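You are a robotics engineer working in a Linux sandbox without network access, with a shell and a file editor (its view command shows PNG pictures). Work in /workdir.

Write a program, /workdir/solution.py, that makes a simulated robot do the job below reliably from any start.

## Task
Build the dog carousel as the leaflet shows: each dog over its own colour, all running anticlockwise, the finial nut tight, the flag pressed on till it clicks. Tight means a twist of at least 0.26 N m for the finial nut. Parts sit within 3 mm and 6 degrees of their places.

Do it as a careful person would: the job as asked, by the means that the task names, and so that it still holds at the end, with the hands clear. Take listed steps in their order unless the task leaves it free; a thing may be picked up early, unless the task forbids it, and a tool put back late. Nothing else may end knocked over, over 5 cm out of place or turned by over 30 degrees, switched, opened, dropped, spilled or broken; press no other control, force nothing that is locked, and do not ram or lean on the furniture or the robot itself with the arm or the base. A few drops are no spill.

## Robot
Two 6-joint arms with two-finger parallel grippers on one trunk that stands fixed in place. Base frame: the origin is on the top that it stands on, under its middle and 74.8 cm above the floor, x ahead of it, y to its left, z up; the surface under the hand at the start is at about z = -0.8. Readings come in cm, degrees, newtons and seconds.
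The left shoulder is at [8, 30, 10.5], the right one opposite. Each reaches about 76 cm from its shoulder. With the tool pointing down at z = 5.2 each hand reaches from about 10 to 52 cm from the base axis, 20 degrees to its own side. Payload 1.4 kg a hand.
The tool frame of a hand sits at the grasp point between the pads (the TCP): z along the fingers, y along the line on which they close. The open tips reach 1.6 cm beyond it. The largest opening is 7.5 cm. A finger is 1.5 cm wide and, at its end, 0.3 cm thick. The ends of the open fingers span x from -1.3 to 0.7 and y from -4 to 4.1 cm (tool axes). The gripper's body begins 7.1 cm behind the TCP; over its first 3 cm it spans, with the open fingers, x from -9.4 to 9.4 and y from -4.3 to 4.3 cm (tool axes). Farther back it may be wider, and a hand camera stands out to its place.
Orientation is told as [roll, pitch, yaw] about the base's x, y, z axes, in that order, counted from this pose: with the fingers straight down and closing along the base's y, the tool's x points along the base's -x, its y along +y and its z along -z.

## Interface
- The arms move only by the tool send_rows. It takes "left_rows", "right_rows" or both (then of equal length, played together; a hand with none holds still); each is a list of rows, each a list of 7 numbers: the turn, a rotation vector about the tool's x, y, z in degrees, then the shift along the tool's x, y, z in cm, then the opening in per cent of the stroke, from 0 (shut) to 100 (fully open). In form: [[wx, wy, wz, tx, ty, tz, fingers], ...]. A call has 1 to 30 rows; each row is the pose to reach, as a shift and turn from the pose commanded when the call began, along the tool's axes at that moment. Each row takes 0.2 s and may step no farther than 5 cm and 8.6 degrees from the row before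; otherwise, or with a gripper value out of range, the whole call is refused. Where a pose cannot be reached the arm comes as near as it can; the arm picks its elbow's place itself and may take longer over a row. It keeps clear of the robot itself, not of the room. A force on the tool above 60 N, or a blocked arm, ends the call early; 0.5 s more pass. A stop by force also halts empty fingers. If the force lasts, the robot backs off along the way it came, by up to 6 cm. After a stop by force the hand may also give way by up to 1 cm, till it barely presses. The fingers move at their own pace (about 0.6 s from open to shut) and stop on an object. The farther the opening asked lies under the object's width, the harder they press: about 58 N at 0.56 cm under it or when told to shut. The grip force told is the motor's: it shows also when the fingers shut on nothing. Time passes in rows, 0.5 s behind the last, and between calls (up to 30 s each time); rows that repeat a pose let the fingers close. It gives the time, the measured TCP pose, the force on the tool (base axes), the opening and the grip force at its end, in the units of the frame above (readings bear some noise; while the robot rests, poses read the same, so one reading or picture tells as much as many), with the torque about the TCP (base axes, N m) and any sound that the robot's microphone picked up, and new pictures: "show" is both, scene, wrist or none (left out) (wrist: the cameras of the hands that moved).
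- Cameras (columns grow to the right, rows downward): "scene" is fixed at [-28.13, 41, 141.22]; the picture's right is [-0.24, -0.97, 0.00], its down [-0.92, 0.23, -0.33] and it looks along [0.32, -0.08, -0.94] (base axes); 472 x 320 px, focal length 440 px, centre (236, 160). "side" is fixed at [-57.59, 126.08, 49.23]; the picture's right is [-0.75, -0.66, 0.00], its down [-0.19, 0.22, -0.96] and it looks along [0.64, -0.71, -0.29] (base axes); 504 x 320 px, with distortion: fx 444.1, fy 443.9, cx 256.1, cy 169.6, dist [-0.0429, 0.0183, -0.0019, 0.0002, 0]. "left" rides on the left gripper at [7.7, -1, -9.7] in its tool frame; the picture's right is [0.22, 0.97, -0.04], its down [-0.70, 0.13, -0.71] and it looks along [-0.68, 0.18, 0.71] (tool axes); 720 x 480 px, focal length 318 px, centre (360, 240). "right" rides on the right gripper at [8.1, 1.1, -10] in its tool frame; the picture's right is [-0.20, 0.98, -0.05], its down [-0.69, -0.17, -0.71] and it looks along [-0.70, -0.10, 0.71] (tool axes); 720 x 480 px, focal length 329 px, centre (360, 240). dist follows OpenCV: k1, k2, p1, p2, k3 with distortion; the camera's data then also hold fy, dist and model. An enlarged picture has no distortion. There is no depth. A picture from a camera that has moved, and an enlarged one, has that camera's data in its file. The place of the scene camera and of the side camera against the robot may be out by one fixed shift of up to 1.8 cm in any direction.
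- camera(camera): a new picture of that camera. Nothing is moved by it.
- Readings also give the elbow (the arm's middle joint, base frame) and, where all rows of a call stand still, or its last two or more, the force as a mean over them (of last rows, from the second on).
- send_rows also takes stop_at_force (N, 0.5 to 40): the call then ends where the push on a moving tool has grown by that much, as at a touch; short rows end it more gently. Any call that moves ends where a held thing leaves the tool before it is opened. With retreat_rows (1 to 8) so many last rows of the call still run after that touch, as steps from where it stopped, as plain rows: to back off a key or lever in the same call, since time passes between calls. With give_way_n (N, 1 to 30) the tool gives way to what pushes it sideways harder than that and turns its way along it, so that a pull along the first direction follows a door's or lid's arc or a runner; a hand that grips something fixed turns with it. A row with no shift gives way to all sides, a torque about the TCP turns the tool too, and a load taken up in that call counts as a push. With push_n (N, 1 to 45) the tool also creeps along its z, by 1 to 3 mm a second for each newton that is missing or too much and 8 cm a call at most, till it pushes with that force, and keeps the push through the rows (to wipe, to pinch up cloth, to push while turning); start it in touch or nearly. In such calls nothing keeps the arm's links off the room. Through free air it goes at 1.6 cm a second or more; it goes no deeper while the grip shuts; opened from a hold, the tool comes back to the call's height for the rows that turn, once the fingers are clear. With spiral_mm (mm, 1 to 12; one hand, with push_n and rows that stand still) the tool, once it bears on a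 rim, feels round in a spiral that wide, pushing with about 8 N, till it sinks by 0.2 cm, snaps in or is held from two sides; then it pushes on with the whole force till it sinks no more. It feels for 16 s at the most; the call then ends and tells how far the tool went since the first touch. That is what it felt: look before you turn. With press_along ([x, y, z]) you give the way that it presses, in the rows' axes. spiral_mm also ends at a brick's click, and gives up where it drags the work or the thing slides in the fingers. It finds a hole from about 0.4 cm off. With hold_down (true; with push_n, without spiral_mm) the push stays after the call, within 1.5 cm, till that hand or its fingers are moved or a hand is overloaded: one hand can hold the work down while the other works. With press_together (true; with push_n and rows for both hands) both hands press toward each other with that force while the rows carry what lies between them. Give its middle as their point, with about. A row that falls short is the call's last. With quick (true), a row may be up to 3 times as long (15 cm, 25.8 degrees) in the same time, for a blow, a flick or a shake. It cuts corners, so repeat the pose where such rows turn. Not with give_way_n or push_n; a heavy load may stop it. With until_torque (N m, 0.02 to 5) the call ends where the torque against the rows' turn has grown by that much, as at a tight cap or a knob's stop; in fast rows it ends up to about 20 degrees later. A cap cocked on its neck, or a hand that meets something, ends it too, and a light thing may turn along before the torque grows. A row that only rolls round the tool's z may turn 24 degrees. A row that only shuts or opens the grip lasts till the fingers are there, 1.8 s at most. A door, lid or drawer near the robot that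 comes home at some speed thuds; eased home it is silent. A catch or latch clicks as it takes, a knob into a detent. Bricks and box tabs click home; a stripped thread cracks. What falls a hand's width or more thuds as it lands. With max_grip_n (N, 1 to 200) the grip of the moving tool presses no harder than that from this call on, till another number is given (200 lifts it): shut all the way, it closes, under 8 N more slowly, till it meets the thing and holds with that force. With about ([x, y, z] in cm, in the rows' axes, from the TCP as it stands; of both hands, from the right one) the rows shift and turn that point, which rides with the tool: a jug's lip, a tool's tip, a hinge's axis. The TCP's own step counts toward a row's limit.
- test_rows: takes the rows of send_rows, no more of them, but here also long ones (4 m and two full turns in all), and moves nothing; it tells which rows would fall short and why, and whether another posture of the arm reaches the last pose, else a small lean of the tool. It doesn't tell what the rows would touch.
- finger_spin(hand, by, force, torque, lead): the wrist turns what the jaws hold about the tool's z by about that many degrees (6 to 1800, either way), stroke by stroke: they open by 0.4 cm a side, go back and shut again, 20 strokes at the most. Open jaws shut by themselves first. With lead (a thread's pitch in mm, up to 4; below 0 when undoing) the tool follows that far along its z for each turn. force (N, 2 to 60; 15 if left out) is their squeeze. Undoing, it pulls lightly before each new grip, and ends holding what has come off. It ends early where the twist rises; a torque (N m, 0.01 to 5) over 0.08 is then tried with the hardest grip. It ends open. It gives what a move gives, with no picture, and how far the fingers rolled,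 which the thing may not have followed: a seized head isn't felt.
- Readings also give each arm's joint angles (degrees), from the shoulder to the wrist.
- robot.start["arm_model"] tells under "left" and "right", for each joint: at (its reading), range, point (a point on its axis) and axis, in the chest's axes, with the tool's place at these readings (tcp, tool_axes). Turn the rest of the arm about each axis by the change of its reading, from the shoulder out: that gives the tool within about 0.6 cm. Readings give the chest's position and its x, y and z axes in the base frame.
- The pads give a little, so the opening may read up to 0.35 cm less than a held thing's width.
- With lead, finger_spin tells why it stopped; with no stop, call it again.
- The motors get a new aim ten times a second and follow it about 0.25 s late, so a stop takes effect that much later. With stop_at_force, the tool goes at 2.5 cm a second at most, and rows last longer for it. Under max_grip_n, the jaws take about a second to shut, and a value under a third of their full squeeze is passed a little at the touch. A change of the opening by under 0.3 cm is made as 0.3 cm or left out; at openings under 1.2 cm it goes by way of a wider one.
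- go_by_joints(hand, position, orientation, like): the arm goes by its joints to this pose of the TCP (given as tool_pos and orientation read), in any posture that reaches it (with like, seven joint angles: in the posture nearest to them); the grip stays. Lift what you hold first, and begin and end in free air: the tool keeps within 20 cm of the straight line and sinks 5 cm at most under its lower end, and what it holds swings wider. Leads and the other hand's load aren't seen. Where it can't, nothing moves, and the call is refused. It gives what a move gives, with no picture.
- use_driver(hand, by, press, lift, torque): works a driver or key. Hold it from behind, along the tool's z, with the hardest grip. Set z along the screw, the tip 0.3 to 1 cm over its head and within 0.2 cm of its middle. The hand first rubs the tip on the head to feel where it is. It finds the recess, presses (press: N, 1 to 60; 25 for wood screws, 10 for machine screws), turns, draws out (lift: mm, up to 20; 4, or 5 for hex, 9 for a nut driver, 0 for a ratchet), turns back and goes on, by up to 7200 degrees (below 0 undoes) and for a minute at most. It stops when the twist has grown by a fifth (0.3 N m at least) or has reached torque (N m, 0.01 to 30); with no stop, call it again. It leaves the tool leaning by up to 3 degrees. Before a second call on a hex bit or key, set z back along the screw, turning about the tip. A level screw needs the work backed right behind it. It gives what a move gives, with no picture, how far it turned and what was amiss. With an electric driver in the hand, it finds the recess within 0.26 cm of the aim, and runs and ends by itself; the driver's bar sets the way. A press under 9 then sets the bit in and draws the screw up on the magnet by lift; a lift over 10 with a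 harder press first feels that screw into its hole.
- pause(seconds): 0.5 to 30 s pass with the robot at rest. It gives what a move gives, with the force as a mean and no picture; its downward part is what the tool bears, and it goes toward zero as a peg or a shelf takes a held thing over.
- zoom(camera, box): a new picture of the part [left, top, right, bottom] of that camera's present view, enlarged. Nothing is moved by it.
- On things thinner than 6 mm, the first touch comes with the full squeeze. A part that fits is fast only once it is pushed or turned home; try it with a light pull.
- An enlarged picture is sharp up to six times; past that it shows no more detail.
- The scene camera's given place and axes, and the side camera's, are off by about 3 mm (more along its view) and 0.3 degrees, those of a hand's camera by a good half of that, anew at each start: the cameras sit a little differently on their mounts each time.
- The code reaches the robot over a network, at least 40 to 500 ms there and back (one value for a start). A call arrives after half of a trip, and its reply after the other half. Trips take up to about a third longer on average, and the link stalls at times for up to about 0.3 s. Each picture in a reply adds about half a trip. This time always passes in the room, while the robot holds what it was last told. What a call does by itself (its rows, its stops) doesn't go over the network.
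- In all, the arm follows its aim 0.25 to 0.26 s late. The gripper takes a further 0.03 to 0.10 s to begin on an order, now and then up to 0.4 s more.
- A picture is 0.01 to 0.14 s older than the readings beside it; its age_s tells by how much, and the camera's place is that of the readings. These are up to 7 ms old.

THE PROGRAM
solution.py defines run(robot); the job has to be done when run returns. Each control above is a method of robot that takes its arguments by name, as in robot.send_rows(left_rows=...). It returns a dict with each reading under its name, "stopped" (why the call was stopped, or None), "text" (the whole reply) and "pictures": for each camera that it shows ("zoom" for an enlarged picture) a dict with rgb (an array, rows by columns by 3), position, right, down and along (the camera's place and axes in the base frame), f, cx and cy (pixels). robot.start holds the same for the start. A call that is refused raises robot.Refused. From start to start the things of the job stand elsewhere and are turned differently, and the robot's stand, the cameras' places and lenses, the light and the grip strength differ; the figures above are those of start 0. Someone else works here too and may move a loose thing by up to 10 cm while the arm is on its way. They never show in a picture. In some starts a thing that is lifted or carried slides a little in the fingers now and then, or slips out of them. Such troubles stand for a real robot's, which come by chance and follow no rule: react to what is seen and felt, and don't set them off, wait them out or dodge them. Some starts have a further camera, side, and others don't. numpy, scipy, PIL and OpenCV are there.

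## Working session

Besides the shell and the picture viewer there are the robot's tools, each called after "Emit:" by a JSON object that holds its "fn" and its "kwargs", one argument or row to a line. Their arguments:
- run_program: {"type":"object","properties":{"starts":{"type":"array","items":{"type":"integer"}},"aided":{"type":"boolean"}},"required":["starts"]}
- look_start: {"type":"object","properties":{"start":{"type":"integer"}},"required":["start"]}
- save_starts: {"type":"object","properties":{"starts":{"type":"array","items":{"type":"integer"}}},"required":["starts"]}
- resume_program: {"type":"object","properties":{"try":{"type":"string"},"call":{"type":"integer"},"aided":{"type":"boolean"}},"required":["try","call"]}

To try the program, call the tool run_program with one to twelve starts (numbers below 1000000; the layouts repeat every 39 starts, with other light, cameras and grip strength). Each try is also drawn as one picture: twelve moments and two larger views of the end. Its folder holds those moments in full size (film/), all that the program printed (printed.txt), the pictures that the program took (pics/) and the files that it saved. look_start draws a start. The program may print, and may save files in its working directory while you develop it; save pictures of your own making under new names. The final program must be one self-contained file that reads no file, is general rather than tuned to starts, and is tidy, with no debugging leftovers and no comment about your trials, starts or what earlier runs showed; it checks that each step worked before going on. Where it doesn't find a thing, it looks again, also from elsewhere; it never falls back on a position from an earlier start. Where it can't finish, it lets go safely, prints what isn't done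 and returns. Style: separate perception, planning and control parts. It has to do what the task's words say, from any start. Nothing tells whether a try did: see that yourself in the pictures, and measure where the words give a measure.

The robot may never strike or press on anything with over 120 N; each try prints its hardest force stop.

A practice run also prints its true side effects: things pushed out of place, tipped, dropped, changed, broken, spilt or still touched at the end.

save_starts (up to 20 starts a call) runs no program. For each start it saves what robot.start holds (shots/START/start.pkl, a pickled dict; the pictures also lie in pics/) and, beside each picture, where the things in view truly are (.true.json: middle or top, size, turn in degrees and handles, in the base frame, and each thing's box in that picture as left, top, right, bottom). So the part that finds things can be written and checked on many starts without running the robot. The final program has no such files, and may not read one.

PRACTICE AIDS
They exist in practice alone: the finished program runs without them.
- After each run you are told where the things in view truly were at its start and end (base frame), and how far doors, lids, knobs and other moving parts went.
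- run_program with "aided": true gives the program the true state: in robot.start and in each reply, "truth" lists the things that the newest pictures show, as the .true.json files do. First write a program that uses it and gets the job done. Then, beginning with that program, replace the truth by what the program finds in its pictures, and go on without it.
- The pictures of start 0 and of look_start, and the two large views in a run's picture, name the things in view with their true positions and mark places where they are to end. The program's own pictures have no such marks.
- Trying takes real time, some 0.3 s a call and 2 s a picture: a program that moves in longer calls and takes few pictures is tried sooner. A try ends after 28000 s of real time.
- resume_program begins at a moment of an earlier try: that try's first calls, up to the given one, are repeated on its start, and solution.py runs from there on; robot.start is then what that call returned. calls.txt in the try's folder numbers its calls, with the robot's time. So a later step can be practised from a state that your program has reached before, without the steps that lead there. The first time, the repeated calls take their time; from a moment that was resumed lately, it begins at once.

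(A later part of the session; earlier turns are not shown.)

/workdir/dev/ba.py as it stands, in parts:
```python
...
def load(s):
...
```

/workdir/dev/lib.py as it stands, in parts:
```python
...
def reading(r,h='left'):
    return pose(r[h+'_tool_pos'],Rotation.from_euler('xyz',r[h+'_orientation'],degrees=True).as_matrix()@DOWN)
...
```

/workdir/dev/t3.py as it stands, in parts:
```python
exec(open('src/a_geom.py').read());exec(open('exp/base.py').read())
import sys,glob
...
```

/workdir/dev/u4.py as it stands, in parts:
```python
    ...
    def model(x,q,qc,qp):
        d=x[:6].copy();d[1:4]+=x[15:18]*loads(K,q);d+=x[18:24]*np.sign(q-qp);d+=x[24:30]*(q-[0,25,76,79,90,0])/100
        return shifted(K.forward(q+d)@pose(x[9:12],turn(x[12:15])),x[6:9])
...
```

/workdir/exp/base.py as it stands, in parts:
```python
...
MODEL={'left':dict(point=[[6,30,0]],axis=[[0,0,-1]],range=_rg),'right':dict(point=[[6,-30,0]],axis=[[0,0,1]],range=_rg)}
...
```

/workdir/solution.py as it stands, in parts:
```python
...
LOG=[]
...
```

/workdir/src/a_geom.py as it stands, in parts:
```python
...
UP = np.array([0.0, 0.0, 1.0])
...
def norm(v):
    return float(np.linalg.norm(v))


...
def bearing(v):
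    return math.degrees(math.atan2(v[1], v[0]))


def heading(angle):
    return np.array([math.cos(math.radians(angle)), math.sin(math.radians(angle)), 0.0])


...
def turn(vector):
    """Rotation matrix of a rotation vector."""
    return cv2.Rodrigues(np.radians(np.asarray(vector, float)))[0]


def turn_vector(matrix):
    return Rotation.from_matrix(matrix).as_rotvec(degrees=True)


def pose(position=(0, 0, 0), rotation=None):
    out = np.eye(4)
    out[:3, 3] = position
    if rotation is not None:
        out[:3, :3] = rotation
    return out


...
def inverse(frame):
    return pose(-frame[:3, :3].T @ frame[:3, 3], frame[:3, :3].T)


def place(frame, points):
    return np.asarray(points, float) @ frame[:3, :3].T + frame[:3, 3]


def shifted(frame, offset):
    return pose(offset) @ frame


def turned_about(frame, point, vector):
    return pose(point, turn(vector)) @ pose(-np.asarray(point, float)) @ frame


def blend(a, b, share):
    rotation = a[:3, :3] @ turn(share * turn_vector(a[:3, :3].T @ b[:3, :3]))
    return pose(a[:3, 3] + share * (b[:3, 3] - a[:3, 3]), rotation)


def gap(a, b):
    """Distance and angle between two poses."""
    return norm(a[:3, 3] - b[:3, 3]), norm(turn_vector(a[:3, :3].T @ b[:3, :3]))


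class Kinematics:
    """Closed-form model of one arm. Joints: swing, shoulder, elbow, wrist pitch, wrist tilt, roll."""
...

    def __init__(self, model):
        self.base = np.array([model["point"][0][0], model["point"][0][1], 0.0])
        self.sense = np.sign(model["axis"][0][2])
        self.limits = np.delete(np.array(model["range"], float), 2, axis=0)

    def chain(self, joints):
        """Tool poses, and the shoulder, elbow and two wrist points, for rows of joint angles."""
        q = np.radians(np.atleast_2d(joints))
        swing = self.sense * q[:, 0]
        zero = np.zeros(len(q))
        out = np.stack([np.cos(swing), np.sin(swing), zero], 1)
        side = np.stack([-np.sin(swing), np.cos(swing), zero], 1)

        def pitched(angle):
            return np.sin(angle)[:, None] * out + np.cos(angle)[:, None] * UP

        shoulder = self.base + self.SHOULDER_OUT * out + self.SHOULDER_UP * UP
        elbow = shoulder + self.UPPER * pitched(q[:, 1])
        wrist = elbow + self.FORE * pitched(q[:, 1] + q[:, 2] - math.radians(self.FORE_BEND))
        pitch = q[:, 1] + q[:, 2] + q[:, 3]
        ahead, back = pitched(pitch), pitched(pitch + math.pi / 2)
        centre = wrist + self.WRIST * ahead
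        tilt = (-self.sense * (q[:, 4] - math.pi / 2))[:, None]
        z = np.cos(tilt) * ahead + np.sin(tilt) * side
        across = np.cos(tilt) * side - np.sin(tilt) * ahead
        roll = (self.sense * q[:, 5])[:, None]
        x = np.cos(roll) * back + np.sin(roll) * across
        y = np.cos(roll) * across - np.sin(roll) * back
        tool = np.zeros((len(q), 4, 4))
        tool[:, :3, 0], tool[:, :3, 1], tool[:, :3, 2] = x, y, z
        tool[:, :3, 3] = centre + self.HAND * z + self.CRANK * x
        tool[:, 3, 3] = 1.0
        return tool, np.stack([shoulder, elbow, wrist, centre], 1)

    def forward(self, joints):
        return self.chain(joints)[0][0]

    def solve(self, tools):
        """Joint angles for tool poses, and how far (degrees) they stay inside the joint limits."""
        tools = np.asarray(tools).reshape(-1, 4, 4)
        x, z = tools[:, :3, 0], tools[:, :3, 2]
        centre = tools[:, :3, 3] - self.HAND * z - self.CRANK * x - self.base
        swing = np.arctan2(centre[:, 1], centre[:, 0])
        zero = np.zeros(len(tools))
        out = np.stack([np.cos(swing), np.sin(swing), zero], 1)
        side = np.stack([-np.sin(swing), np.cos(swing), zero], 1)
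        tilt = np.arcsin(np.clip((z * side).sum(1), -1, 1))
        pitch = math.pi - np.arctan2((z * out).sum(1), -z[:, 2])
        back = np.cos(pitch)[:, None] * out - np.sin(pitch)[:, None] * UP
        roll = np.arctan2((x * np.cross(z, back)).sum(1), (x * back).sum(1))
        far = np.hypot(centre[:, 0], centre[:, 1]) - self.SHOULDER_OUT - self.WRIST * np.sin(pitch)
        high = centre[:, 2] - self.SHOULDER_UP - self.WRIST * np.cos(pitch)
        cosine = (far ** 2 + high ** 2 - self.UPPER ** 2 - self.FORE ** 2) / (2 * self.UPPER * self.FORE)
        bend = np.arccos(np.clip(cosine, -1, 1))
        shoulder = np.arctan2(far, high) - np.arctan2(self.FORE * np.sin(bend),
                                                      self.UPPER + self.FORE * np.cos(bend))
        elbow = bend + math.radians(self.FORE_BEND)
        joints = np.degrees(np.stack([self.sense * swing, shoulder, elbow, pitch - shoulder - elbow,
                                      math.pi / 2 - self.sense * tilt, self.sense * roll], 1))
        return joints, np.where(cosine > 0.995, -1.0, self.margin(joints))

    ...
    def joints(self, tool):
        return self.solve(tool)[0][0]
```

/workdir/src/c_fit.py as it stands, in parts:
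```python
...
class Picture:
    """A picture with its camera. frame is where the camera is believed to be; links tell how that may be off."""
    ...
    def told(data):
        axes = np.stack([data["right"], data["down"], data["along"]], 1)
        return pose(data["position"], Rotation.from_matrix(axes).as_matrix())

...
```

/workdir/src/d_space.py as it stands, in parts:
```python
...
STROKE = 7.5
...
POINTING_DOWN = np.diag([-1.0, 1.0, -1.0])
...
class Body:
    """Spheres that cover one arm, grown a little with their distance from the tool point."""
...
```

View /workdir/v/b.png

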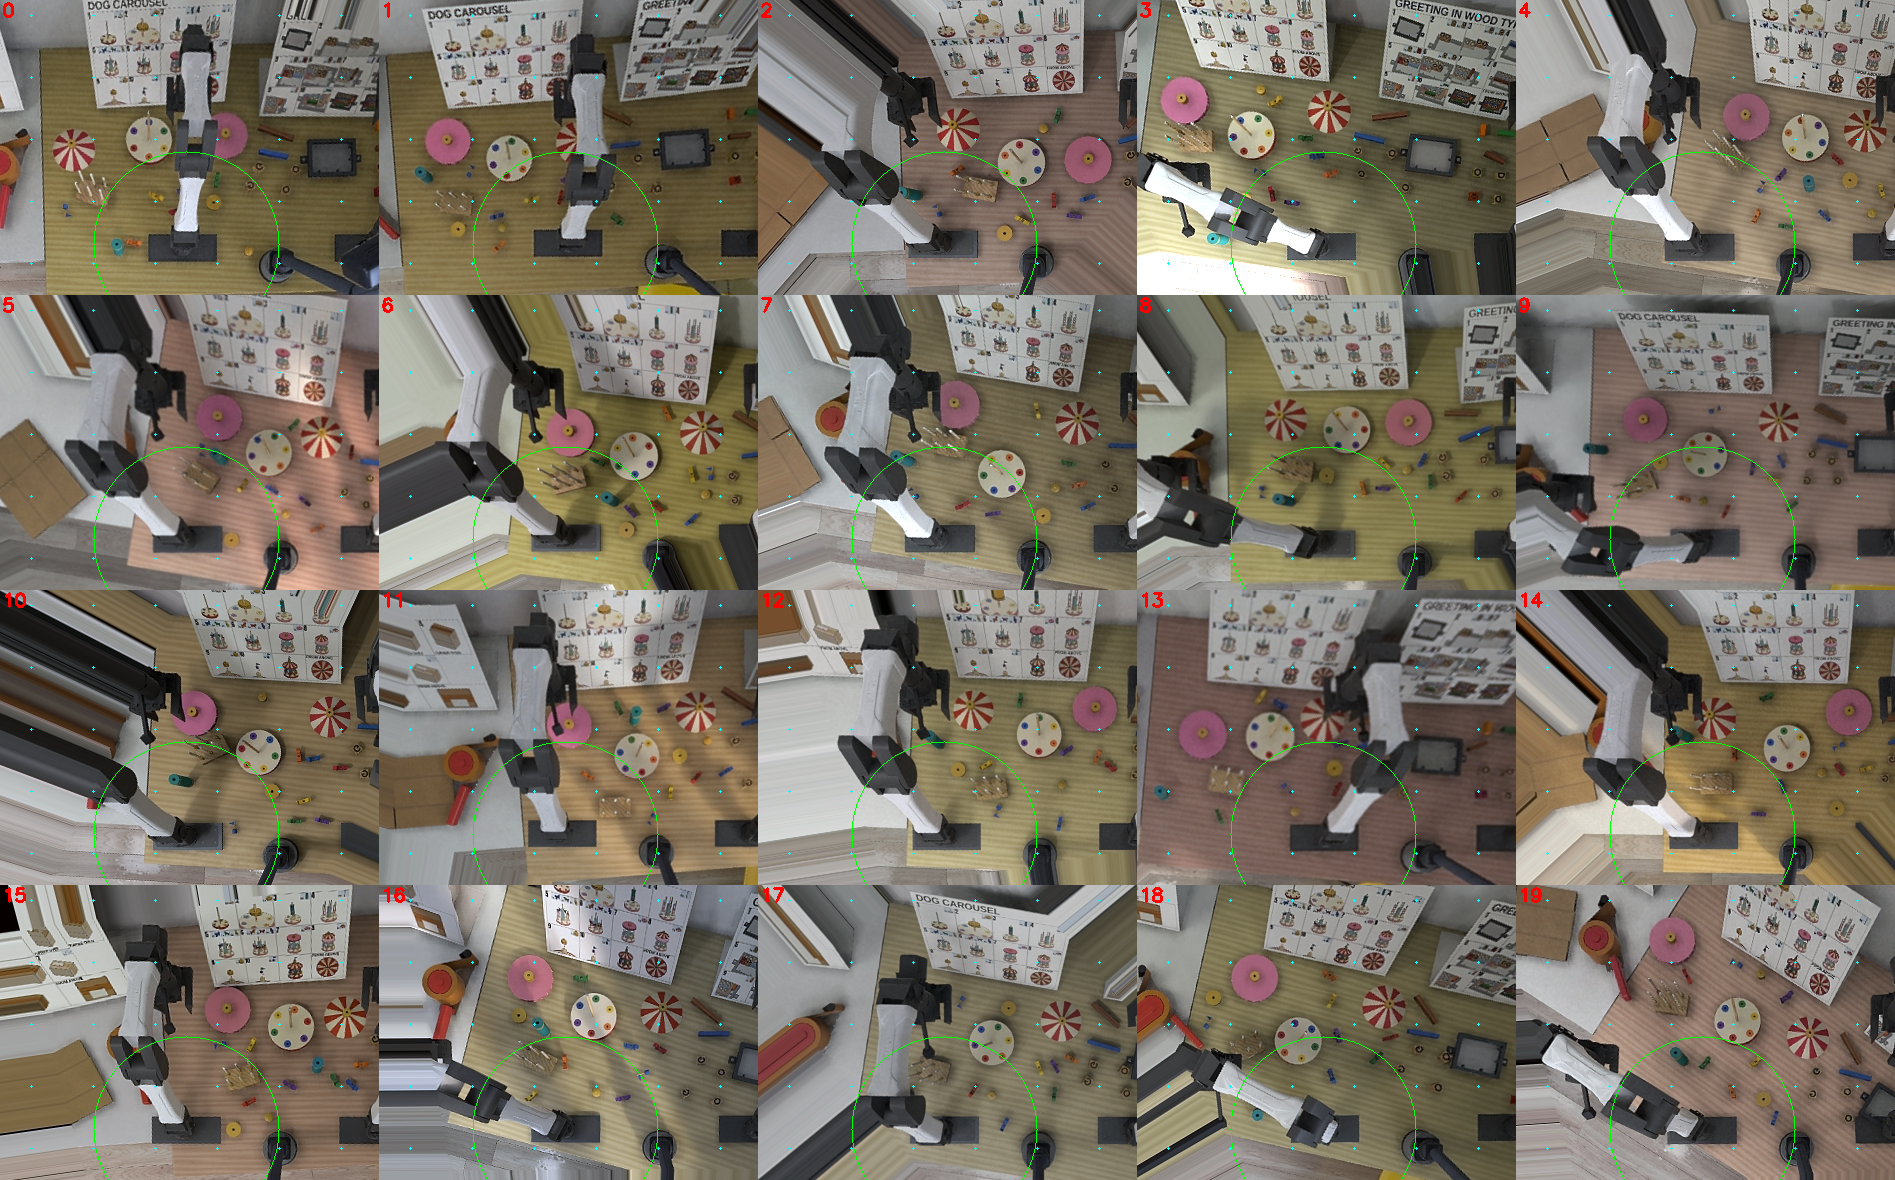

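View /workdir/v/a.png

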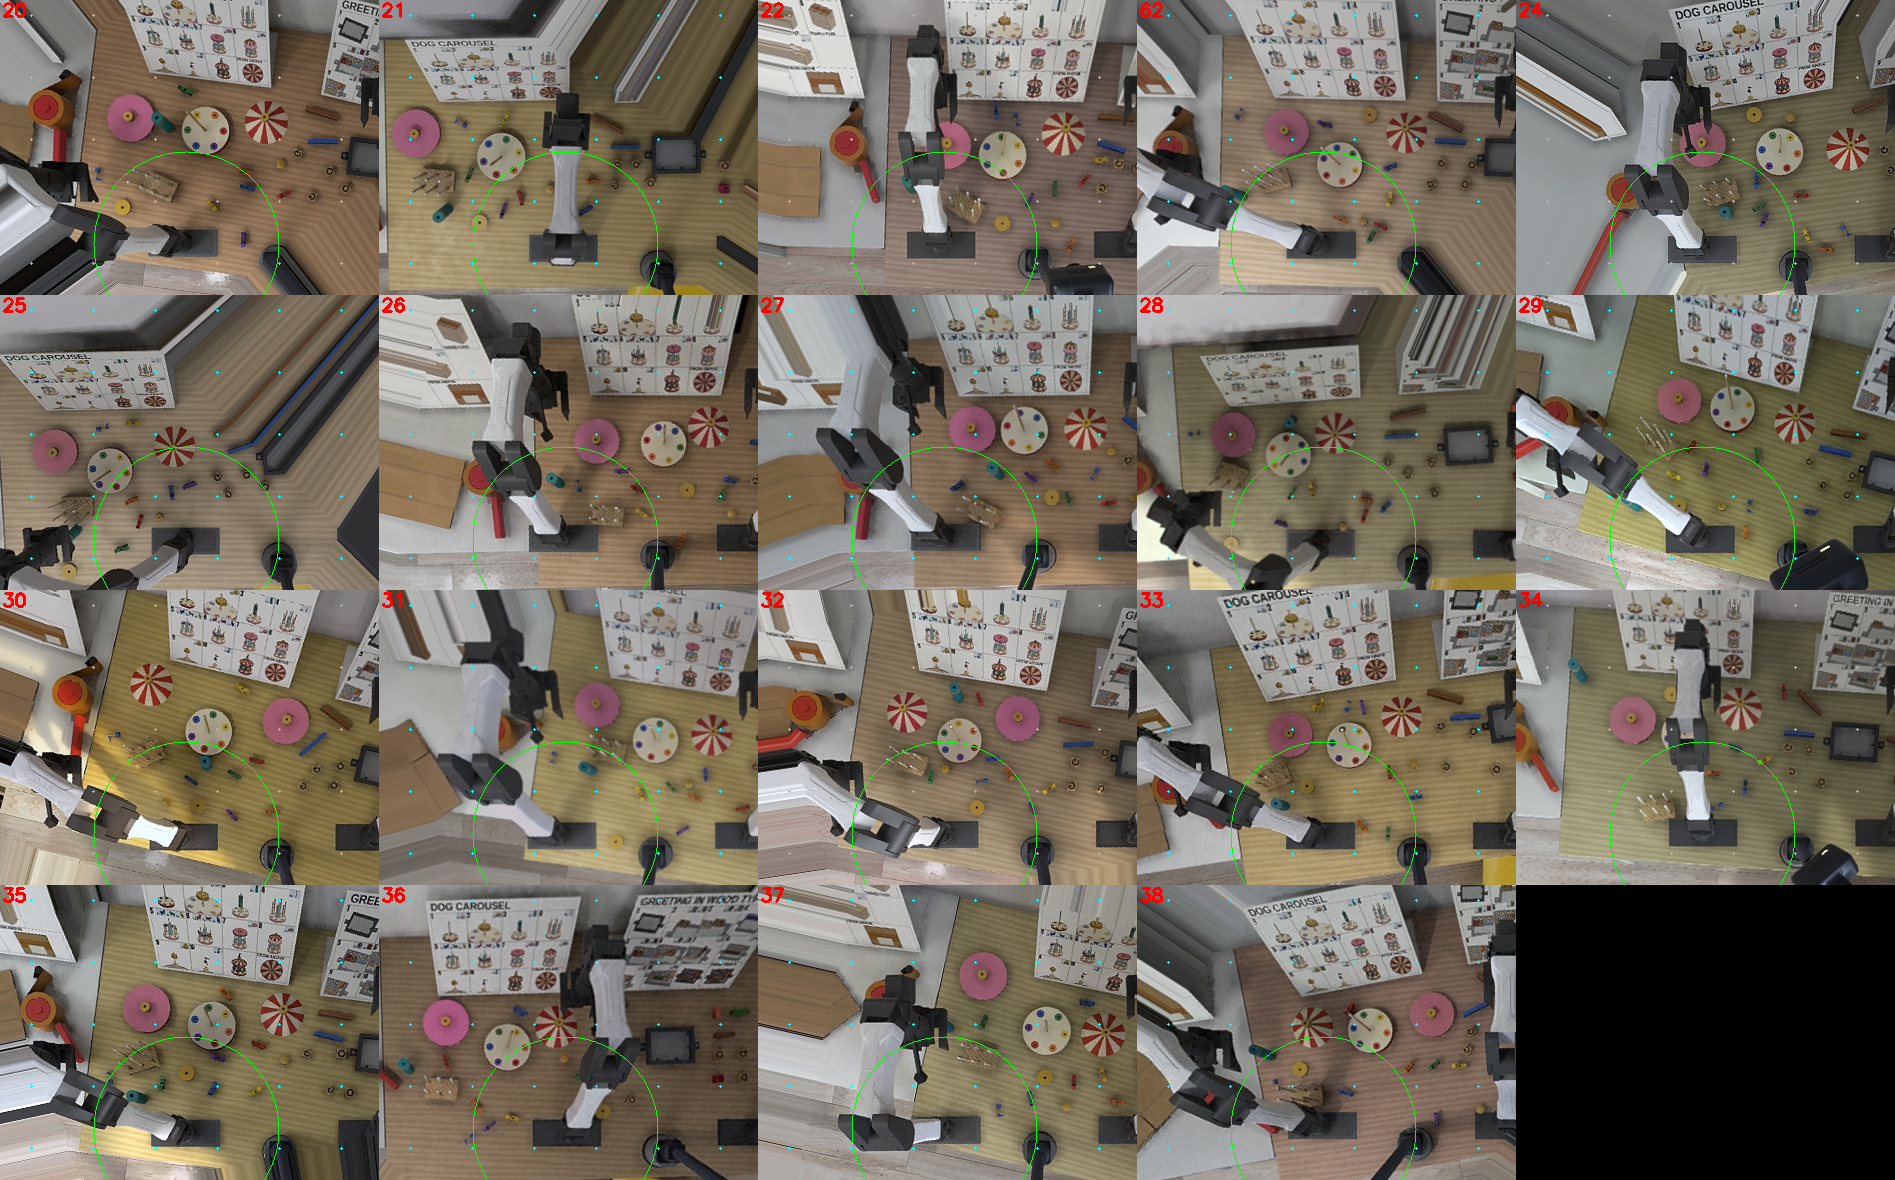

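```bash
cd /workdir && export OMP_NUM_THREADS=1 && cat > dev/u5.py <<'E'
exec(open('dev/lib.py').read())
for s in (1,3,6,9,11,31):
    L=pickle.load(open(f'runs/013_start{s}/log.pkl','rb'));K=Kinematics(MODEL['left'])
    E=[(e['tag'],K.joints(e['cmd']),K.joints(reading(e['r'])),np.delete(e['r']['left_joint angles'],2)) for e in L if e.get('hand')=='left' and 'cmd' in e]
    tag=np.array([e[0] for e in E]);c=np.array([e[1] for e in E]);m=np.array([e[2] for e in E]);j=np.array([e[3] for e in E])
    d=np.diff(c,axis=0);err=(m-c)[1:]
    for t in('travel','small'):
        o=[]
        for k in range(6):
            sel=(tag[1:]==t);a=err[sel&(d[:,k]>1.3),k];b=err[sel&(d[:,k]<-1.3),k]
            o.append('%+.2f %.2f ±%.2f'%((np.median(a)+np.median(b))/2,(np.median(b)-np.median(a))/2,np.r_[a-np.median(a),b-np.median(b)].std()))
        print(s,t,' | '.join(o))
    print('  ik-j',(m-j).mean(0),(m-j).std(0))
    if s==6:
        for e in L:
            if e['tag']=='small': r=e['r']
        print(r['text']);print([k for k in r])
        for i in np.flatnonzero(tag[1:]=='small'):print(d[i],err[i])
E
python3 dev/u5.py; head -c 1500 runs/013_start6/calls.txt
```

```text
1 travel +0.09 0.19 ±0.24 | +0.14 0.54 ±0.54 | -0.53 0.63 ±0.52 | +0.89 0.64 ±0.60 | -0.42 0.70 ±0.39 | +0.16 0.41 ±0.37
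1 small -0.07 0.29 ±0.03 | +0.20 0.63 ±0.11 | -0.92 0.59 ±0.17 | +0.97 0.64 ±0.13 | -0.75 0.44 ±0.09 | +0.27 0.38 ±0.03
  ik-j [ 0.01 -0.01 -0.    0.01  0.   -0.  ] [0.04 0.05 0.07 0.06 0.04 0.06]
3 travel +0.26 0.18 ±0.26 | -0.40 0.48 ±0.61 | +0.87 0.54 ±0.88 | +0.13 0.51 ±0.72 | -0.33 0.54 ±0.37 | +0.02 0.36 ±0.38
3 small +0.34 0.27 ±0.06 | -0.10 0.59 ±0.33 | +1.07 0.58 ±0.29 | +0.15 0.41 ±0.16 | -0.37 0.53 ±0.14 | +0.02 0.34 ±0.06
  ik-j [ 0.   -0.   -0.01  0.01  0.01  0.  ] [0.03 0.05 0.06 0.06 0.04 0.04]
6 travel +0.04 0.27 ±0.27 | -0.05 0.63 ±0.56 | -0.00 0.48 ±0.45 | +0.06 0.51 ±0.52 | +0.06 0.46 ±0.23 | +0.01 0.34 ±0.28
6 small +0.21 0.26 ±0.17 | +0.08 0.51 ±0.06 | +0.29 0.60 ±0.00 | +0.16 0.51 ±0.02 | +0.02 0.41 ±0.15 | +0.23 0.32 ±0.19
  ik-j [-0.    0.01 -0.01  0.02  0.    0.01] [0.04 0.03 0.06 0.05 0.05 0.05]
time_s: 142.7
left_tool_pos: [21.29, 8.69, 9.91]
left_orientation: [12.4, -17.4, -92.7]
left_force: [-0.3, -0.4, -1.6]
left_torque: [-0.06, 0.02, 0.02]
left_width: 7.5
left_grip_force: 0.0
left_joint angles: [60.2, -13.5, 0.0, 123.1, 49.2, 91.4, -30.9]
left_elbow: [3.89, 33.62, 36.2]
right_tool_pos: [-4.14, -58.52, 19.27]
right_orientation: [0.2, -29.3, -109.7]
right_force: [-1.1, -3.8, 3.6]
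right_torque: [0.06, -0.03, 0.1]
right_width: 7.5
right_grip_force: 0.0
right_joint angles: [-109.7, -9.2, 0.0, 99.6, 60.3, 89.8, 0.0]
right_elbow: [6.71, -27.9, 36.6]
left joints allow a turn about the tool's z of: [90.0, -160.0]
chest position: [0.02, 0.01, 10.49]
chest axes: [[1.0, 0.0, 0.0], [0.0, 1.0, 0.0], [0.0, 0.0, 1.0]]
['stopped', 'text', 'time_s', 'left_tool_pos', 'left_orientation', 'left_force', 'left_torque', 'left_width', 'left_grip_force', 'left_joint angles', 'left_elbow', 'right_tool_pos', 'right_orientation', 'right_force', 'right_torque', 'right_width', 'right_grip_force', 'right_joint angles', 'right_elbow', "left joints allow a turn about the tool's z of", 'chest position', 'chest axes', 'truth', 'pictures']
[ 0.79  0.76 -0.72 -1.1   1.09 -0.65] [-0.21 -0.15  0.52  0.92 -0.1   0.66]
[-1.48 -1.63 -0.2   0.26 -2.18 -0.1 ] [0.38 0.65 0.68 0.24 0.44 0.3 ]
[-0.    1.87  0.29  0.12  0.11 -0.08] [ 0.33 -0.43  0.25  0.28  0.38  0.38]
[-0.25 -0.14 -0.16 -0.21  1.6  -0.26] [ 0.26 -0.18  0.45  0.35 -0.65  0.56]
[ 0.01  0.08 -0.    0.08  0.1   0.01] [ 0.22 -0.29  0.44  0.25 -0.68  0.52]
[-0.05 -0.18 -0.29  1.79 -1.68  0.4 ] [ 0.06 -0.08  0.65 -0.37  0.23 -0.09]
[ 1.76  0.29  0.07 -1.6  -0.14  1.64] [-0.32 -0.38  0.55  0.67  0.23 -0.09]
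[-1.61 -0.1   0.39  1.69  2.08 -1.94] [ 0.74 -0.13  0.11 -0.33 -0.27  0.55]
[ 1.58 -0.18  1.65 -0.34 -0.02  1.62] [ 0.02 -0.05 -0.31  0.   -0.09  0.09]
[-1.58 -1.69 -0.29  0.39 -1.71 -1.48] [ 0.57  0.52 -0.12 -0.18  0.57  0.71]
[ 1.87 -0.16 -1.58 -0.1   1.4   1.76] [-0.05  0.28  0.89 -0.21 -0.39 -0.18]
[-1.87  0.27  0.04 -0.01 -0.01 -2.  ] [ 0.25  0.28  0.6  -0.18 -0.36  0.17]
9 travel -0.05 0.19 ±0.23 | -0.09 0.38 ±0.45 | +0.08 0.44 ±0.51 | -0.11 0.36 ±0.44 | +0.01 0.54 ±0.23 | -0.03 0.45 ±0.29
9 small +0.04 0.23 ±0.22 | +0.17 0.53 ±0.12 | -0.24 0.56 ±0.08 | +0.02 0.40 ±0.17 | +nan nan ±0.10 | +0.20 0.20 ±0.03
  ik-j [-0.01  0.01 -0.02  0.01 -0.01 -0.  ] [0.04 0.05 0.06 0.05 0.04 0.05]
11 travel -0.06 0.24 ±0.39 | -0.04 0.49 ±0.51 | +0.12 0.52 ±0.54 | +0.02 0.64 ±0.42 | -0.01 0.48 ±0.41 | +0.04 0.49 ±0.36
11 small +0.28 0.32 ±0.27 | +0.04 0.61 ±0.09 | +0.39 0.49 ±0.17 | -0.20 0.42 ±0.20 | -0.05 0.55 ±0.00 | +0.06 0.36 ±0.41
  ik-j [-0.01  0.    0.    0.   -0.   -0.  ] [0.04 0.04 0.06 0.06 0.04 0.05]
31 travel +0.00 0.27 ±0.20 | -0.23 0.38 ±0.48 | +0.11 0.58 ±0.43 | +0.06 0.65 ±0.63 | -0.02 0.50 ±0.17 | -0.04 0.40 ±0.31
31 small -0.12 0.35 ±0.10 | +0.55 0.74 ±0.06 | -0.27 0.32 ±0.28 | -0.11 0.71 ±0.09 | -0.10 0.39 ±0.07 | +0.02 0.40 ±0.12
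  ik-j [-0.    0.   -0.03  0.02  0.   -0.  ] [0.03 0.05 0.08 0.07 0.04 0.04]
1 0.8 s go_by_joints
2 4.6 s send_rows
3 5.4 s go_by_joints
4 9.1 s send_rows
5 9.2 s camera
6 9.2 s zoom
7 9.3 s zoom
8 9.4 s zoom
9 9.4 s zoom
10 9.5 s zoom
11 9.6 s zoom
12 9.7 s zoom
13 9.7 s zoom
14 9.8 s zoom
15 9.9 s zoom
16 9.9 s zoom
17 10.0 s zoom
18 10.1 s zoom
19 10.2 s zoom
20 10.2 s zoom
21 10.3 s zoom
22 10.4 s zoom
23 10.4 s zoom
24 10.5 s zoom
25 10.6 s zoom
26 18.7 s send_rows
27 18.8 s camera
28 20.2 s send_rows
29 20.2 s camera
30 23.4 s send_rows
31 23.5 s camera
32 26.3 s send_rows
33 26.3 s camera
34 27.5 s send_rows
35 27.6 s camera
36 29.0 s send_rows
37 29.0 s camera
38 30.8 s send_rows
39 30.9 s camera
40 32.5 s send_rows
41 32.5 s camera
42 34.5 s send_rows
43 34.5 s camera
44 38.6 s send_rows
45 38.6 s camera
46 43.9 s send_rows
47 43.9 s camera
48 46.1 s send_rows
49 46.2 s camera
50 48.0 s send_rows
51 48.0 s camera
52 52.3 s send_rows
53 52.3 s camera
54 54.9 s send_rows
55 55.0 s camera
56 57.4 s send_rows
57 57.4 s camera
58 58.4 s send_rows
59 58.5 s camera
60 62.5 s send_rows
61 62.5 s camera
62 64.3 s send_rows
63 64.3 s camera
64 66.1 s send_rows
65 66.2 s camera
66 67.4 s send_rows
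67 67.4 s camera
68 68.6 s send_rows
69 68.7 s camera
70 69.8 s send_rows
71 69.9 s camera
72 71.1 s send_rows
73 71.1 s camera
74 72.7 s send_rows
75 72.8 s camera
76 75.2 s send_rows
77 75.2 s camera
78 79.2 s send_rows
79 79.3 s camera
80 82.1 s send_rows
81 82.2 s camera
82 84.4 s send_rows
83 84.4 s camera
84 86.8 s send_rows
85 86.8 s camera
86 89.8 s se
numpy/_core/fromnumeric.py:3860: RuntimeWarning: Mean of empty slice.
  return _methods._mean(a, axis=axis, dtype=dtype,
numpy/_core/_methods.py:144: RuntimeWarning: invalid value encountered in scalar divide
  ret = ret.dtype.type(ret / rcount)
```

```bash
cd /workdir && python3 - <<'E'
exec(open('dev/lib.py').read())
import re,collections
seen=collections.Counter()
for f in glob.glob('runs/*/log.pkl'):
    if '012' in f: continue
    L=pickle.load(open(f,'rb'))
    for e in L:
        r=e['r'] if isinstance(e,dict) and 'r' in e else None
        if not r: continue
        for line in r['text'].split('\n'):
            if not re.match(r'(left|right|chest|time)[_ ]',line): seen[re.sub(r'[-\d.]+','#',line)[:420]]+=1
        if r.get('stopped'): seen['STOPPED '+re.sub(r'[-\d.]+','#',r['stopped'])[:200]]+=1
        for k,p in r.get('pictures',{}).items(): seen[(k,e.get('hand'),p['rgb'].shape if 'start6' in f or 'start2' in f else '',tuple(p))]+=1
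    del L
for k,v in seen.most_common(40):print(v,k)
E
```

```text
474 taken
279 ('left', 'left', '', ('position', 'right', 'down', 'along', 'f', 'cx', 'cy', 'age_s', 'rgb'))
169 # times; it has an f, cx and cy of its own
156 stops so far: #
105 ('left', 'left', (480, 720, 3), ('position', 'right', 'down', 'along', 'f', 'cx', 'cy', 'age_s', 'rgb'))
70 ('right', 'right', '', ('position', 'right', 'down', 'along', 'f', 'cx', 'cy', 'age_s', 'rgb'))
64 the right forearm leant on something, up to # N
55 ('zoom', 'scene', '', ('position', 'right', 'down', 'along', 'f', 'cx', 'cy', 'age_s', 'rgb'))
45 ('zoom', None, '', ('position', 'right', 'down', 'along', 'f', 'cx', 'cy', 'age_s', 'rgb'))
31 ('zoom', 'scene', (320, 472, 3), ('position', 'right', 'down', 'along', 'f', 'cx', 'cy', 'age_s', 'rgb'))
29 ('zoom', 'left', (480, 720, 3), ('position', 'right', 'down', 'along', 'f', 'cx', 'cy', 'age_s', 'rgb'))
14 ('right', 'right', (480, 720, 3), ('position', 'right', 'down', 'along', 'f', 'cx', 'cy', 'age_s', 'rgb'))
9 ('zoom', None, (320, 472, 3), ('position', 'right', 'down', 'along', 'f', 'cx', 'cy', 'age_s', 'rgb'))
5 ('scene', 'scene', '', ('position', 'right', 'down', 'along', 'f', 'cx', 'cy', 'age_s', 'rgb'))
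2 stops so far: #, the hardest at # N
1 stopped in row # (right hand): the arm was blocked (forearm on something outside); the commanded pose is now the measured one
1 STOPPED stopped in row # (right hand): the arm was blocked (forearm on something outside); the commanded pose is now the measured one
1 ('scene', 'scene', (320, 472, 3), ('position', 'right', 'down', 'along', 'f', 'cx', 'cy', 'age_s', 'rgb'))
1 stopped in row # (right hand): the force on the tool passed its limit at # N (the readings are from after the stop); the commanded pose is now the measured one
1 STOPPED stopped in row # (right hand): the force on the tool passed its limit at # N (the readings are from after the stop); the commanded pose is now the measured one
1 stopped in row # (right hand): the arm was blocked; the commanded pose is now the measured one
1 STOPPED stopped in row # (right hand): the arm was blocked; the commanded pose is now the measured one
```

```bash
cd /workdir && python3 - <<'E'
exec(open('dev/lib.py').read())
import re,collections
seen=collections.Counter()
for f in glob.glob('runs/*/log.pkl'):
    if '012' in f: continue
    L=pickle.load(open(f,'rb'))
    for e in L:
        r=e['r'] if isinstance(e,dict) and 'r' in e else None
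        if not r: continue
        for line in r['text'].split('\n'):
            if line.split(':')[0] not in r and re.match(r'(left|right|chest|time)[_ ]',line) or 'reach' in line: seen[re.sub(r'[-\d.]+','#',line)[:520]]+=1
    del L
for k,v in seen.most_common(12):print(v,k)
E
grep -h -i -E "reach|short|Refused" runs/*/printed.txt | cut -c1-400 | sort | uniq | head
```

```text
10 right hand out of reach, approached as far as the arm can: row # (row #: joint # at its end (# is at the shoulder); short by # cm and # degrees)
6 right hand out of reach, approached as far as the arm can: row # (row #: the arm would meet the robot's body; short by # cm and # degrees)
4 right hand out of reach, approached as far as the arm can: row # (row #: the arm can't take that pose from this posture; short by # cm and # degrees)
3 right hand out of reach, approached as far as the arm can: row # (row #: the arm is stretched; short by # cm and # degrees)
1 right hand out of reach, approached as far as the arm can: row # (row #: the arm would meet the other arm; short by # cm and # degrees)
Refused: row 1 steps farther than a row can; nothing moved
['Refused', 'start']
```

```bash
cd /workdir && python3 - <<'E'
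s=open('src/a_geom.py').read()
s=s.replace('''    def __init__(self, model):
        self.base = np.array([model["point"][0][0], model["point"][0][1], 0.0])
''','''    def __init__(self, model):
        self.base = np.array([model["point"][0][0], model["point"][0][1], 0.0])
        self.offsets = np.zeros(6)
''')
s=s.replace("q = np.radians(np.atleast_2d(joints))","q = np.radians(np.atleast_2d(joints) + self.offsets)")
s=s.replace("self.sense * tilt, self.sense * roll], 1))\n","self.sense * tilt, self.sense * roll], 1)) - self.offsets\n")
open('src/a_geom.py','w').write(s)
E
cat > src/m_arm.py <<'E'


# ======================================================================================
# Control: one arm
# ======================================================================================

class Trouble(Exception):
    """A step did not work out; it may be tried afresh."""


class Arm:
    """Moves one soft arm. Each joint trails its aim by its play, which is made up for here."""

    PLAY = np.array([0.27, 0.55, 0.52, 0.5, 0.45, 0.33])

    def __init__(self, robot, name):
        self.robot, self.name = robot, name
        self.nominal, self.kinematics = (Kinematics(robot.start["arm_model"][name]) for _ in range(2))
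        self._read(robot.start)
        self._forget_aim()
        self.opening, self.grip_force = 100.0, 25.0
        self.lens = inverse(self.reading) @ Picture.told(robot.start["pictures"][name])
        self.body = Body(self.kinematics, self.lens[:3, 3])

    def where(self):
        """The tool's true pose, as far as the arm is calibrated."""
        return self.kinematics.forward(self.joints)

    def spheres(self):
        centres, radii = self.body.spheres(self.joints, self.width)
        return np.column_stack([centres[0], radii])

    def follow(self, waypoints, pace=3.5, touching=False, **options):
        """Moves through joint waypoints, by at most pace (cm) a row. Tells why it was stopped, if so."""
        aims, at = [], self.goal if touching else self.joints
        begin = at
        for joints in self._paced([at, *waypoints], pace):
            moving = np.abs(joints - at) > 0.035
            self.lag = np.where(moving, np.sign(joints - at) * self.PLAY, self.lag)
            at = np.where(moving, joints, at)
            aims.append(at + self.lag + self.bias)
        self.goal = at
        stopped = self.send(self.nominal.chain(aims)[0], **options)
        if not stopped and not touching:
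            trail = aims[-1] - self.joints - self.bias
            pulled = np.abs(self.joints - begin) > 0.5
            self.lag = np.where(pulled, (self.lag + np.clip(trail, -self.PLAY, self.PLAY)) / 2, self.lag)
            self.bias, self.goal = self.bias + trail - self.lag, self.joints
        return stopped

    def line(self, tool, pace=1.0, touching=False, **options):
        """Moves the tool straight to a pose."""
        start = self.kinematics.forward(self.goal)
        distance, angle = gap(start, tool)
        count = int(max(distance, angle / 3)) + 1
        joints, margin = self.kinematics.solve([blend(start, tool, (k + 1) / count) for k in range(count)])
        if margin.min() < -0.9:
            raise Trouble(f"the {self.name} arm is at the end of its reach")
        return self.follow(joints, pace, touching, **options)

    def settle(self, tool, tolerance=0.06, point=(0, 0, 0), pace=1.0, tries=6):
        """Moves straight to a pose and corrects until a point that rides on the tool is there."""
        for _ in range(tries):
            if self.line(tool, pace):
                raise Trouble(f"the {self.name} arm was stopped")
            if norm(place(self.where(), point) - place(tool, point)) < tolerance:
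                break

    def open(self, width):
        opening = float(np.clip(100 * width / STROKE, 0, 100))
        if abs(opening - self.opening) > 1:
            self.opening = opening
            self.send([self.aim] * 2)

    def shut(self, force):
        self.opening, self.grip_force = 0.0, force
        self.send([self.aim] * 4, max_grip_n=force)

    def send(self, aims, **options):
        """Sends commanded poses as rows. Tells why the arm fell short of them, or None."""
        steps = [self.aim]
        for aim in aims:
            distance, angle = gap(steps[-1], aim)
            count, last = int(max(distance / 4.9, angle / 8.4)) + 1, steps[-1]
            steps += [blend(last, aim, (k + 1) / count) for k in range(count)]
        for first in range(1, len(steps), 30):
            moves = inverse(self.aim) @ np.array(steps[first:first + 30])
            rows = [[*turn_vector(m[:3, :3]).tolist(), *m[:3, 3].tolist(), self.opening] for m in moves]
            reply = self.robot.send_rows(**{self.name + "_rows": rows}, **options)
            self.aim = steps[first + len(rows) - 1]
            self._read(reply)
            if reply["stopped"] or "out of reach" in reply["text"]:
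                self._forget_aim()
                return reply["stopped"] or "out of reach"
        return None

    def _paced(self, waypoints, pace):
        """One set of joint angles for each row, slower towards both ends."""
        dense = np.vstack([np.linspace(a, b, int(np.abs(b - a).max() / 2) + 2) for a, b in zip(waypoints, waypoints[1:])])
        tools = self.nominal.chain(dense)[0]
        shift, swing = (np.sqrt((np.diff(part, axis=0) ** 2).sum((1, 2))) for part in (tools[:, :3, 3:], tools[:, :3, :3]))
        run = np.concatenate([[0], np.cumsum(np.maximum(shift, 20 * swing) + 1e-9)])
        marks = [0.0]
        while marks[-1] < run[-1]:
            marks.append(marks[-1] + min(pace, 0.8 + marks[-1], 0.4 + 0.45 * (run[-1] - marks[-1])))
        return np.stack([np.interp(marks[1:], run, column) for column in dense.T], 1)

    def _read(self, reply):
        rotation = Rotation.from_euler("xyz", reply[self.name + "_orientation"], degrees=True).as_matrix()
        self.reading = pose(reply[self.name + "_tool_pos"], rotation @ POINTING_DOWN)
        self.joints = self.nominal.joints(self.reading)
        self.width, self.reply = float(reply[self.name + "_width"]), reply
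        self.force, self.torque = (np.array(reply[self.name + key], float) for key in ("_force", "_torque"))

    def _forget_aim(self):
        self.aim, self.goal = self.reading, self.joints
        self.lag, self.bias = np.zeros(6), np.zeros(6)
E
cat > exp/e5.py <<'E'

import pickle,time
def run(robot):
    A=Arm(robot,'left');K=A.kinematics;rng=np.random.default_rng(0);LOG=[];t0=time.time()
    send=A.send
    def s2(aims,**k):
        q0=A.joints.copy();r=send(aims,**k);LOG.append((tag,q0,K.solve(np.array(aims))[0],A.joints.copy(),A.reading.copy(),A.force,A.torque,T.copy()));return r
    A.send=s2
    b=np.clip(bearing(A.where()[:3,3]-K.base),30,60)
    for r,lean in((32,25),(40,35)):
        T0=T=pose(K.base+r*heading(b)+24*UP,turn([0,0,b])@turn([0,-lean,0])@POINTING_DOWN);tag='go'
        A.follow([K.joints(T0)])
        for i in range(30):
            T=turned_about(shifted(T0,rng.normal(size=3)*.25+UP*(i%3==0)*1.5),T0[:3,3],rng.normal(size=3)*.5);tag='settle';n=len(LOG)
            A.settle(T,.05);print(len(LOG)-n,[round(norm(e[4][:3,3]-T[:3,3])*10,1) for e in LOG[n:]])
            if i%5==0: tag='hold';A.send([A.aim]*5)
        for i in range(12):
            T=turned_about(shifted(T0,rng.normal(size=3)*.25),T0[:3,3],rng.normal(size=3)*.5);tag='dither%d'%(i%2);q=K.joints(T)+A.bias
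            A.send(K.chain([q+A.PLAY*a*(-1)**k for k,a in enumerate(np.linspace(1.8,.6,8)) for _ in range(1+i%2)]+[q])[0]);print(tag,np.round(A.joints-q,2))
        A.lag*=0;A.goal=A.joints
    pickle.dump(LOG,open('log.pkl','wb'));print('wall',time.time()-t0,len(LOG))
E
cat src/a_geom.py src/b_shapes.py src/c_fit.py src/d_space.py src/m_arm.py exp/e5.py > solution.py; cat dev/mock0.py
```

```text
exec(open('dev/lib.py').read());exec(open(sys.argv[1]).read())
class R:
    def __init__(s,n):
        s.start=pickle.load(open(f'shots/{n}/start.pkl','rb'));s.start['truth']=json.load(open(f'shots/{n}/pics/000_scene.true.json'))['things'];s.n={}
        s.start['pictures']['zoom']=s.start['pictures']['scene'];s.start['stopped']=None
    def __getattr__(s,k):
        def f(**kw): s.n[k]=s.n.get(k,0)+1;return s.start
        return f
for n in sys.argv[2:]:
    r=R(n);t=time.time();main(r);print(n,r.n,time.time()-t)
```

Emit:
{"fn": "run_program", "kwargs": {
  "starts": [2]
}}

```text
start 2: the program ran to its end; ended at 388 s after 384 calls; force stops 0; side effects: none; picture: runs/014_start2/film.png
truly, at the start (base frame, cm): carousel deck middle [31.5, 4.7, 8.7], turned 96.0 degrees; column foot middle [9.4, 10.2, -0.4], turned 53.0 degrees; carousel column middle [21.4, 38.2, 3.9], turned -102.0 degrees; carousel ceiling middle [32.6, -16.2, 0.7], turned -75.0 degrees; striped carousel roof middle [42.6, 25.2, 1.6], turned -79.0 degrees; carousel pole middle [22.1, 21.7, 5.5], turned 140.0 degrees; red card dog middle [19.7, -5.4, 0.6], turned 1.0 degrees; carousel pole middle [21.5, 18.0, 5.5], turned -18.0 degrees; orange card dog middle [29.2, 24.9, 0.6], turned 129.0 degrees; carousel pole middle [20.8, 14.3, 5.5], turned -163.0 degrees;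 yellow card dog middle [13.5, 4.4, 0.6], turned 61.0 degrees; carousel pole middle [25.8, 21.1, 5.5], turned -177.0 degrees; green card dog middle [46.1, -6.5, 0.6], turned 165.0 degrees; carousel pole middle [25.2, 17.4, 5.5], turned -66.0 degrees; blue card dog middle [20.4, -16.0, 0.6], turned 107.0 degrees; carousel pole middle [24.5, 13.7, 5.5], turned 118.0 degrees
truly, at the end (base frame, cm): carousel deck middle [31.5, 4.7, 8.7], turned 96.0 degrees; column foot middle [9.4, 10.2, -0.4], turned 53.0 degrees; carousel column middle [21.4, 38.2, 3.9], turned -102.0 degrees; carousel ceiling middle [32.6, -16.2, 0.7], turned -75.0 degrees; striped carousel roof middle [42.6, 25.2, 1.6], turned -79.0 degrees; carousel pole middle [22.1, 21.7, 5.5], turned 140.0 degrees; red card dog middle [19.7, -5.4, 0.6], turned 1.0 degrees; carousel pole middle [21.5, 18.0, 5.5], turned -18.0 degrees; orange card dog middle [29.2, 24.9, 0.6], turned 129.0 degrees; carousel pole middle [20.8, 14.3, 5.5], turned -163.0 degrees; yellow card dog middle [13.5, 4.4, 0.6], turned 61.0 degrees; carousel pole middle [25.8, 21.1, 5.5], turned -177.0 degrees; green card dog middle [46.1, -6.5, 0.6], turned 165.0 degrees; carousel pole middle [25.2, 17.4, 5.5], turned -66.0 degrees; blue card dog middle [20.4, -16.0, 0.6], turned 107.0 degrees; carousel pole middle [24.5, 13.7, 5.5], turned 118.0 degrees
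 1.8, 2.2, 1.8, 2.8]
6 [2.9, 1.4, 1.2, 1.8, 0.7, 1.0]
6 [1.2, 1.8, 0.8, 0.9, 0.8, 2.3]
6 [0.8, 1.6, 1.6, 1.0, 1.2, 2.0]
6 [1.3, 1.4, 3.1, 2.9, 2.0, 0.9]
6 [1.3, 1.9, 1.9, 3.2, 0.9, 1.3]
5 [1.3, 1.4, 1.3, 0.7, 0.4]
6 [0.9, 2.0, 1.8, 2.0, 1.5, 1.6]
6 [2.3, 1.8, 2.7, 3.3, 0.9, 1.5]
4 [1.7, 2.6, 1.4, 0.4]
6 [2.2, 1.7, 1.8, 1.7, 1.6, 2.2]
5 [1.9, 1.4, 1.1, 2.6, 0.5]
6 [2.3, 2.3, 2.9, 2.5, 3.0, 1.7]
dither0 [ 0.05  0.01  0.45 -0.02 -0.07 -0.16]
dither1 [ 0.19  0.23 -0.11  0.29  0.26  0.22]
dither0 [ 0.11  0.15  0.05 -0.03  0.18 -0.16]
dither1 [0.17 0.07 0.34 0.22 0.04 0.01]
dither0 [-0.11 -0.16  0.25 -0.12 -0.09 -0.08]
dither1 [0.29 0.11 0.15 0.06 0.31 0.3 ]
dither0 [0.12 0.1  0.13 0.07 0.15 0.25]
dither1 [ 0.26 -0.16  0.39  0.07  0.09  0.06]
dither0 [ 0.    0.23  0.14  0.04  0.07 -0.19]
dither1 [ 0.16  0.2  -0.24  0.04 -0.05  0.08]
dither0 [-0.08 -0.12  0.07  0.07  0.08 -0.13]
dither1 [-0.14  0.07 -0.25  0.19 -0.18 -0.18]
6 [2.6, 2.2, 2.9, 2.6, 2.0, 1.3]
6 [3.7, 0.7, 1.1, 1.8, 2.5, 2.2]
6 [2.6, 1.6, 1.4, 0.6, 1.5, 1.3]
6 [0.8, 1.5, 3.7, 2.1, 1.6, 1.7]
6 [0.6, 0.7, 1.0, 1.9, 1.7, 1.0]
6 [2.0, 2.8, 1.0, 1.3, 1.6, 2.5]
6 [1.5, 2.6, 2.9, 2.0, 2.5, 3.0]
6 [2.9, 1.3, 1.9, 3.3, 3.2, 1.3]
6 [2.3, 1.3, 3.0, 1.7, 2.0, 3.1]
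6 [3.5, 2.6, 1.6, 1.2, 2.7, 1.7]
6 [2.8, 1.0, 1.6, 2.9, 2.0, 2.2]
6 [3.4, 1.5, 1.0, 1.7, 1.0, 3.6]
6 [1.8, 0.7, 1.4, 2.6, 2.9, 2.7]
6 [3.3, 1.7, 3.0, 1.1, 1.2, 1.6]
6 [3.4, 2.0, 2.5, 2.3, 1.8, 3.7]
6 [1.4, 2.4, 1.9, 2.6, 1.9, 0.8]
6 [2.0, 1.8, 3.5, 2.2, 2.7, 2.4]
6 [1.7, 2.1, 2.9, 2.8, 1.9, 1.8]
6 [1.3, 1.3, 1.2, 3.2, 2.7, 1.7]
6 [0.9, 0.7, 0.9, 2.2, 1.6, 3.0]
6 [2.0, 2.5, 1.9, 3.0, 4.2, 2.4]
6 [1.8, 0.9, 2.1, 2.3, 4.6, 1.5]
6 [2.2, 0.7, 1.8, 3.1, 1.6, 0.3]
6 [1.2, 2.8, 1.7, 3.0, 3.5, 0.6]
6 [2.4, 1.1, 0.8, 1.8, 2.7, 2.2]
6 [2.8, 1.0, 1.3, 0.5, 1.4, 0.6]
6 [1.0, 0.7, 1.4, 1.9, 2.3, 2.0]
6 [3.3, 2.9, 1.5, 0.7, 1.6, 1.6]
6 [1.7, 1.3, 1.8, 3.0, 1.9, 0.9]
6 [1.7, 2.8, 1.9, 0.8, 1.2, 1.9]
dither0 [ 0.03  0.09 -0.05  0.06 -0.   -0.15]
dither1 [-0.    0.26 -0.38  0.24  0.15  0.04]
dither0 [ 0.19 -0.14  0.41  0.3   0.12  0.19]
dither1 [ 0.16 -0.16  0.3   0.18  0.02  0.06]
dither0 [ 0.05 -0.03  0.16  0.12  0.    0.02]
dither1 [ 0.03 -0.04  0.04  0.23 -0.04 -0.03]
dither0 [-0.03 -0.12  0.02  0.15  0.06 -0.24]
dither1 [ 0.04  0.19  0.05  0.06  0.15 -0.15]
dither0 [ 0.01 -0.12  0.74 -0.2   0.08  0.  ]
dither1 [-0.02 -0.18  0.36 -0.06  0.08 -0.11]
dither0 [ 0.15  0.05 -0.05  0.3   0.18  0.01]
dither1 [ 0.02 -0.25  0.08  0.21  0.04 -0.06]
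wall 173.7198784351349 384
```

```bash
cd /workdir && cat > dev/u6.py <<'E'
exec(open('dev/lib.py').read())
L=pickle.load(open(sys.argv[1]+'/log.pkl','rb'));a,b=int(sys.argv[2]),int(sys.argv[3])
im=np.full((1200,1900,3),255,np.uint8);L=L[a:b];w=1900/len(L)
for j in range(6):
    c=np.mean([e[3][j] for e in L]);k=min(90/max(np.abs(e[2][-1,j]-c) for e in L),90)
    P=lambda x,v:(int(x*w),int(100+200*j-k*(v-c)))
    pts=[P(i+(n+1)/len(e[2])*.5,v) for i,e in enumerate(L) for n,v in enumerate(e[2][:,j])]
    pts=sorted(pts+[P(i+1,e[2][-1,j]) for i,e in enumerate(L)],key=lambda p:p[0])
    cv2.polylines(im,[np.int32(pts)],0,(255,150,0),1,cv2.LINE_AA)
    cv2.polylines(im,[np.int32([P(i+1,e[3][j]) for i,e in enumerate(L)])],0,(0,0,255),1,cv2.LINE_AA)
    for i,e in enumerate(L): cv2.circle(im,P(i+1,e[3][j]),3,(0,0,255) if e[0]!='hold' else (0,160,0),-1)
    cv2.line(im,P(0.2,c),P(0.2,c+.5),(0,0,0),3)
cv2.imwrite('v/a.png',im)
L=pickle.load(open(sys.argv[1]+'/log.pkl','rb'))
print(np.array([e[3]-e[1] for e in L if e[0]=='hold']))
E
python3 dev/u6.py runs/014_start2 200 250
```

```text
[[-0.04 -0.08  0.04 -0.06 -0.12 -0.04]
 [-0.03  0.01  0.01 -0.02 -0.01 -0.03]
 [ 0.    0.    0.    0.    0.    0.  ]
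 [ 0.01  0.01  0.02 -0.03  0.    0.01]
 [ 0.07  0.06 -0.12  0.26  0.09 -0.03]
 [-0.03 -0.01  0.01 -0.   -0.01 -0.02]
 [ 0.06  0.14 -0.3   0.16  0.13  0.05]
 [-0.02  0.1  -0.13  0.14 -0.07 -0.1 ]
 [ 0.02  0.01 -0.01  0.    0.01  0.02]
 [-0.04 -0.12  0.26 -0.04 -0.03 -0.04]
 [ 0.   -0.01  0.04 -0.03  0.    0.  ]
 [-0.    0.01  0.09 -0.1   0.06  0.08]]
```

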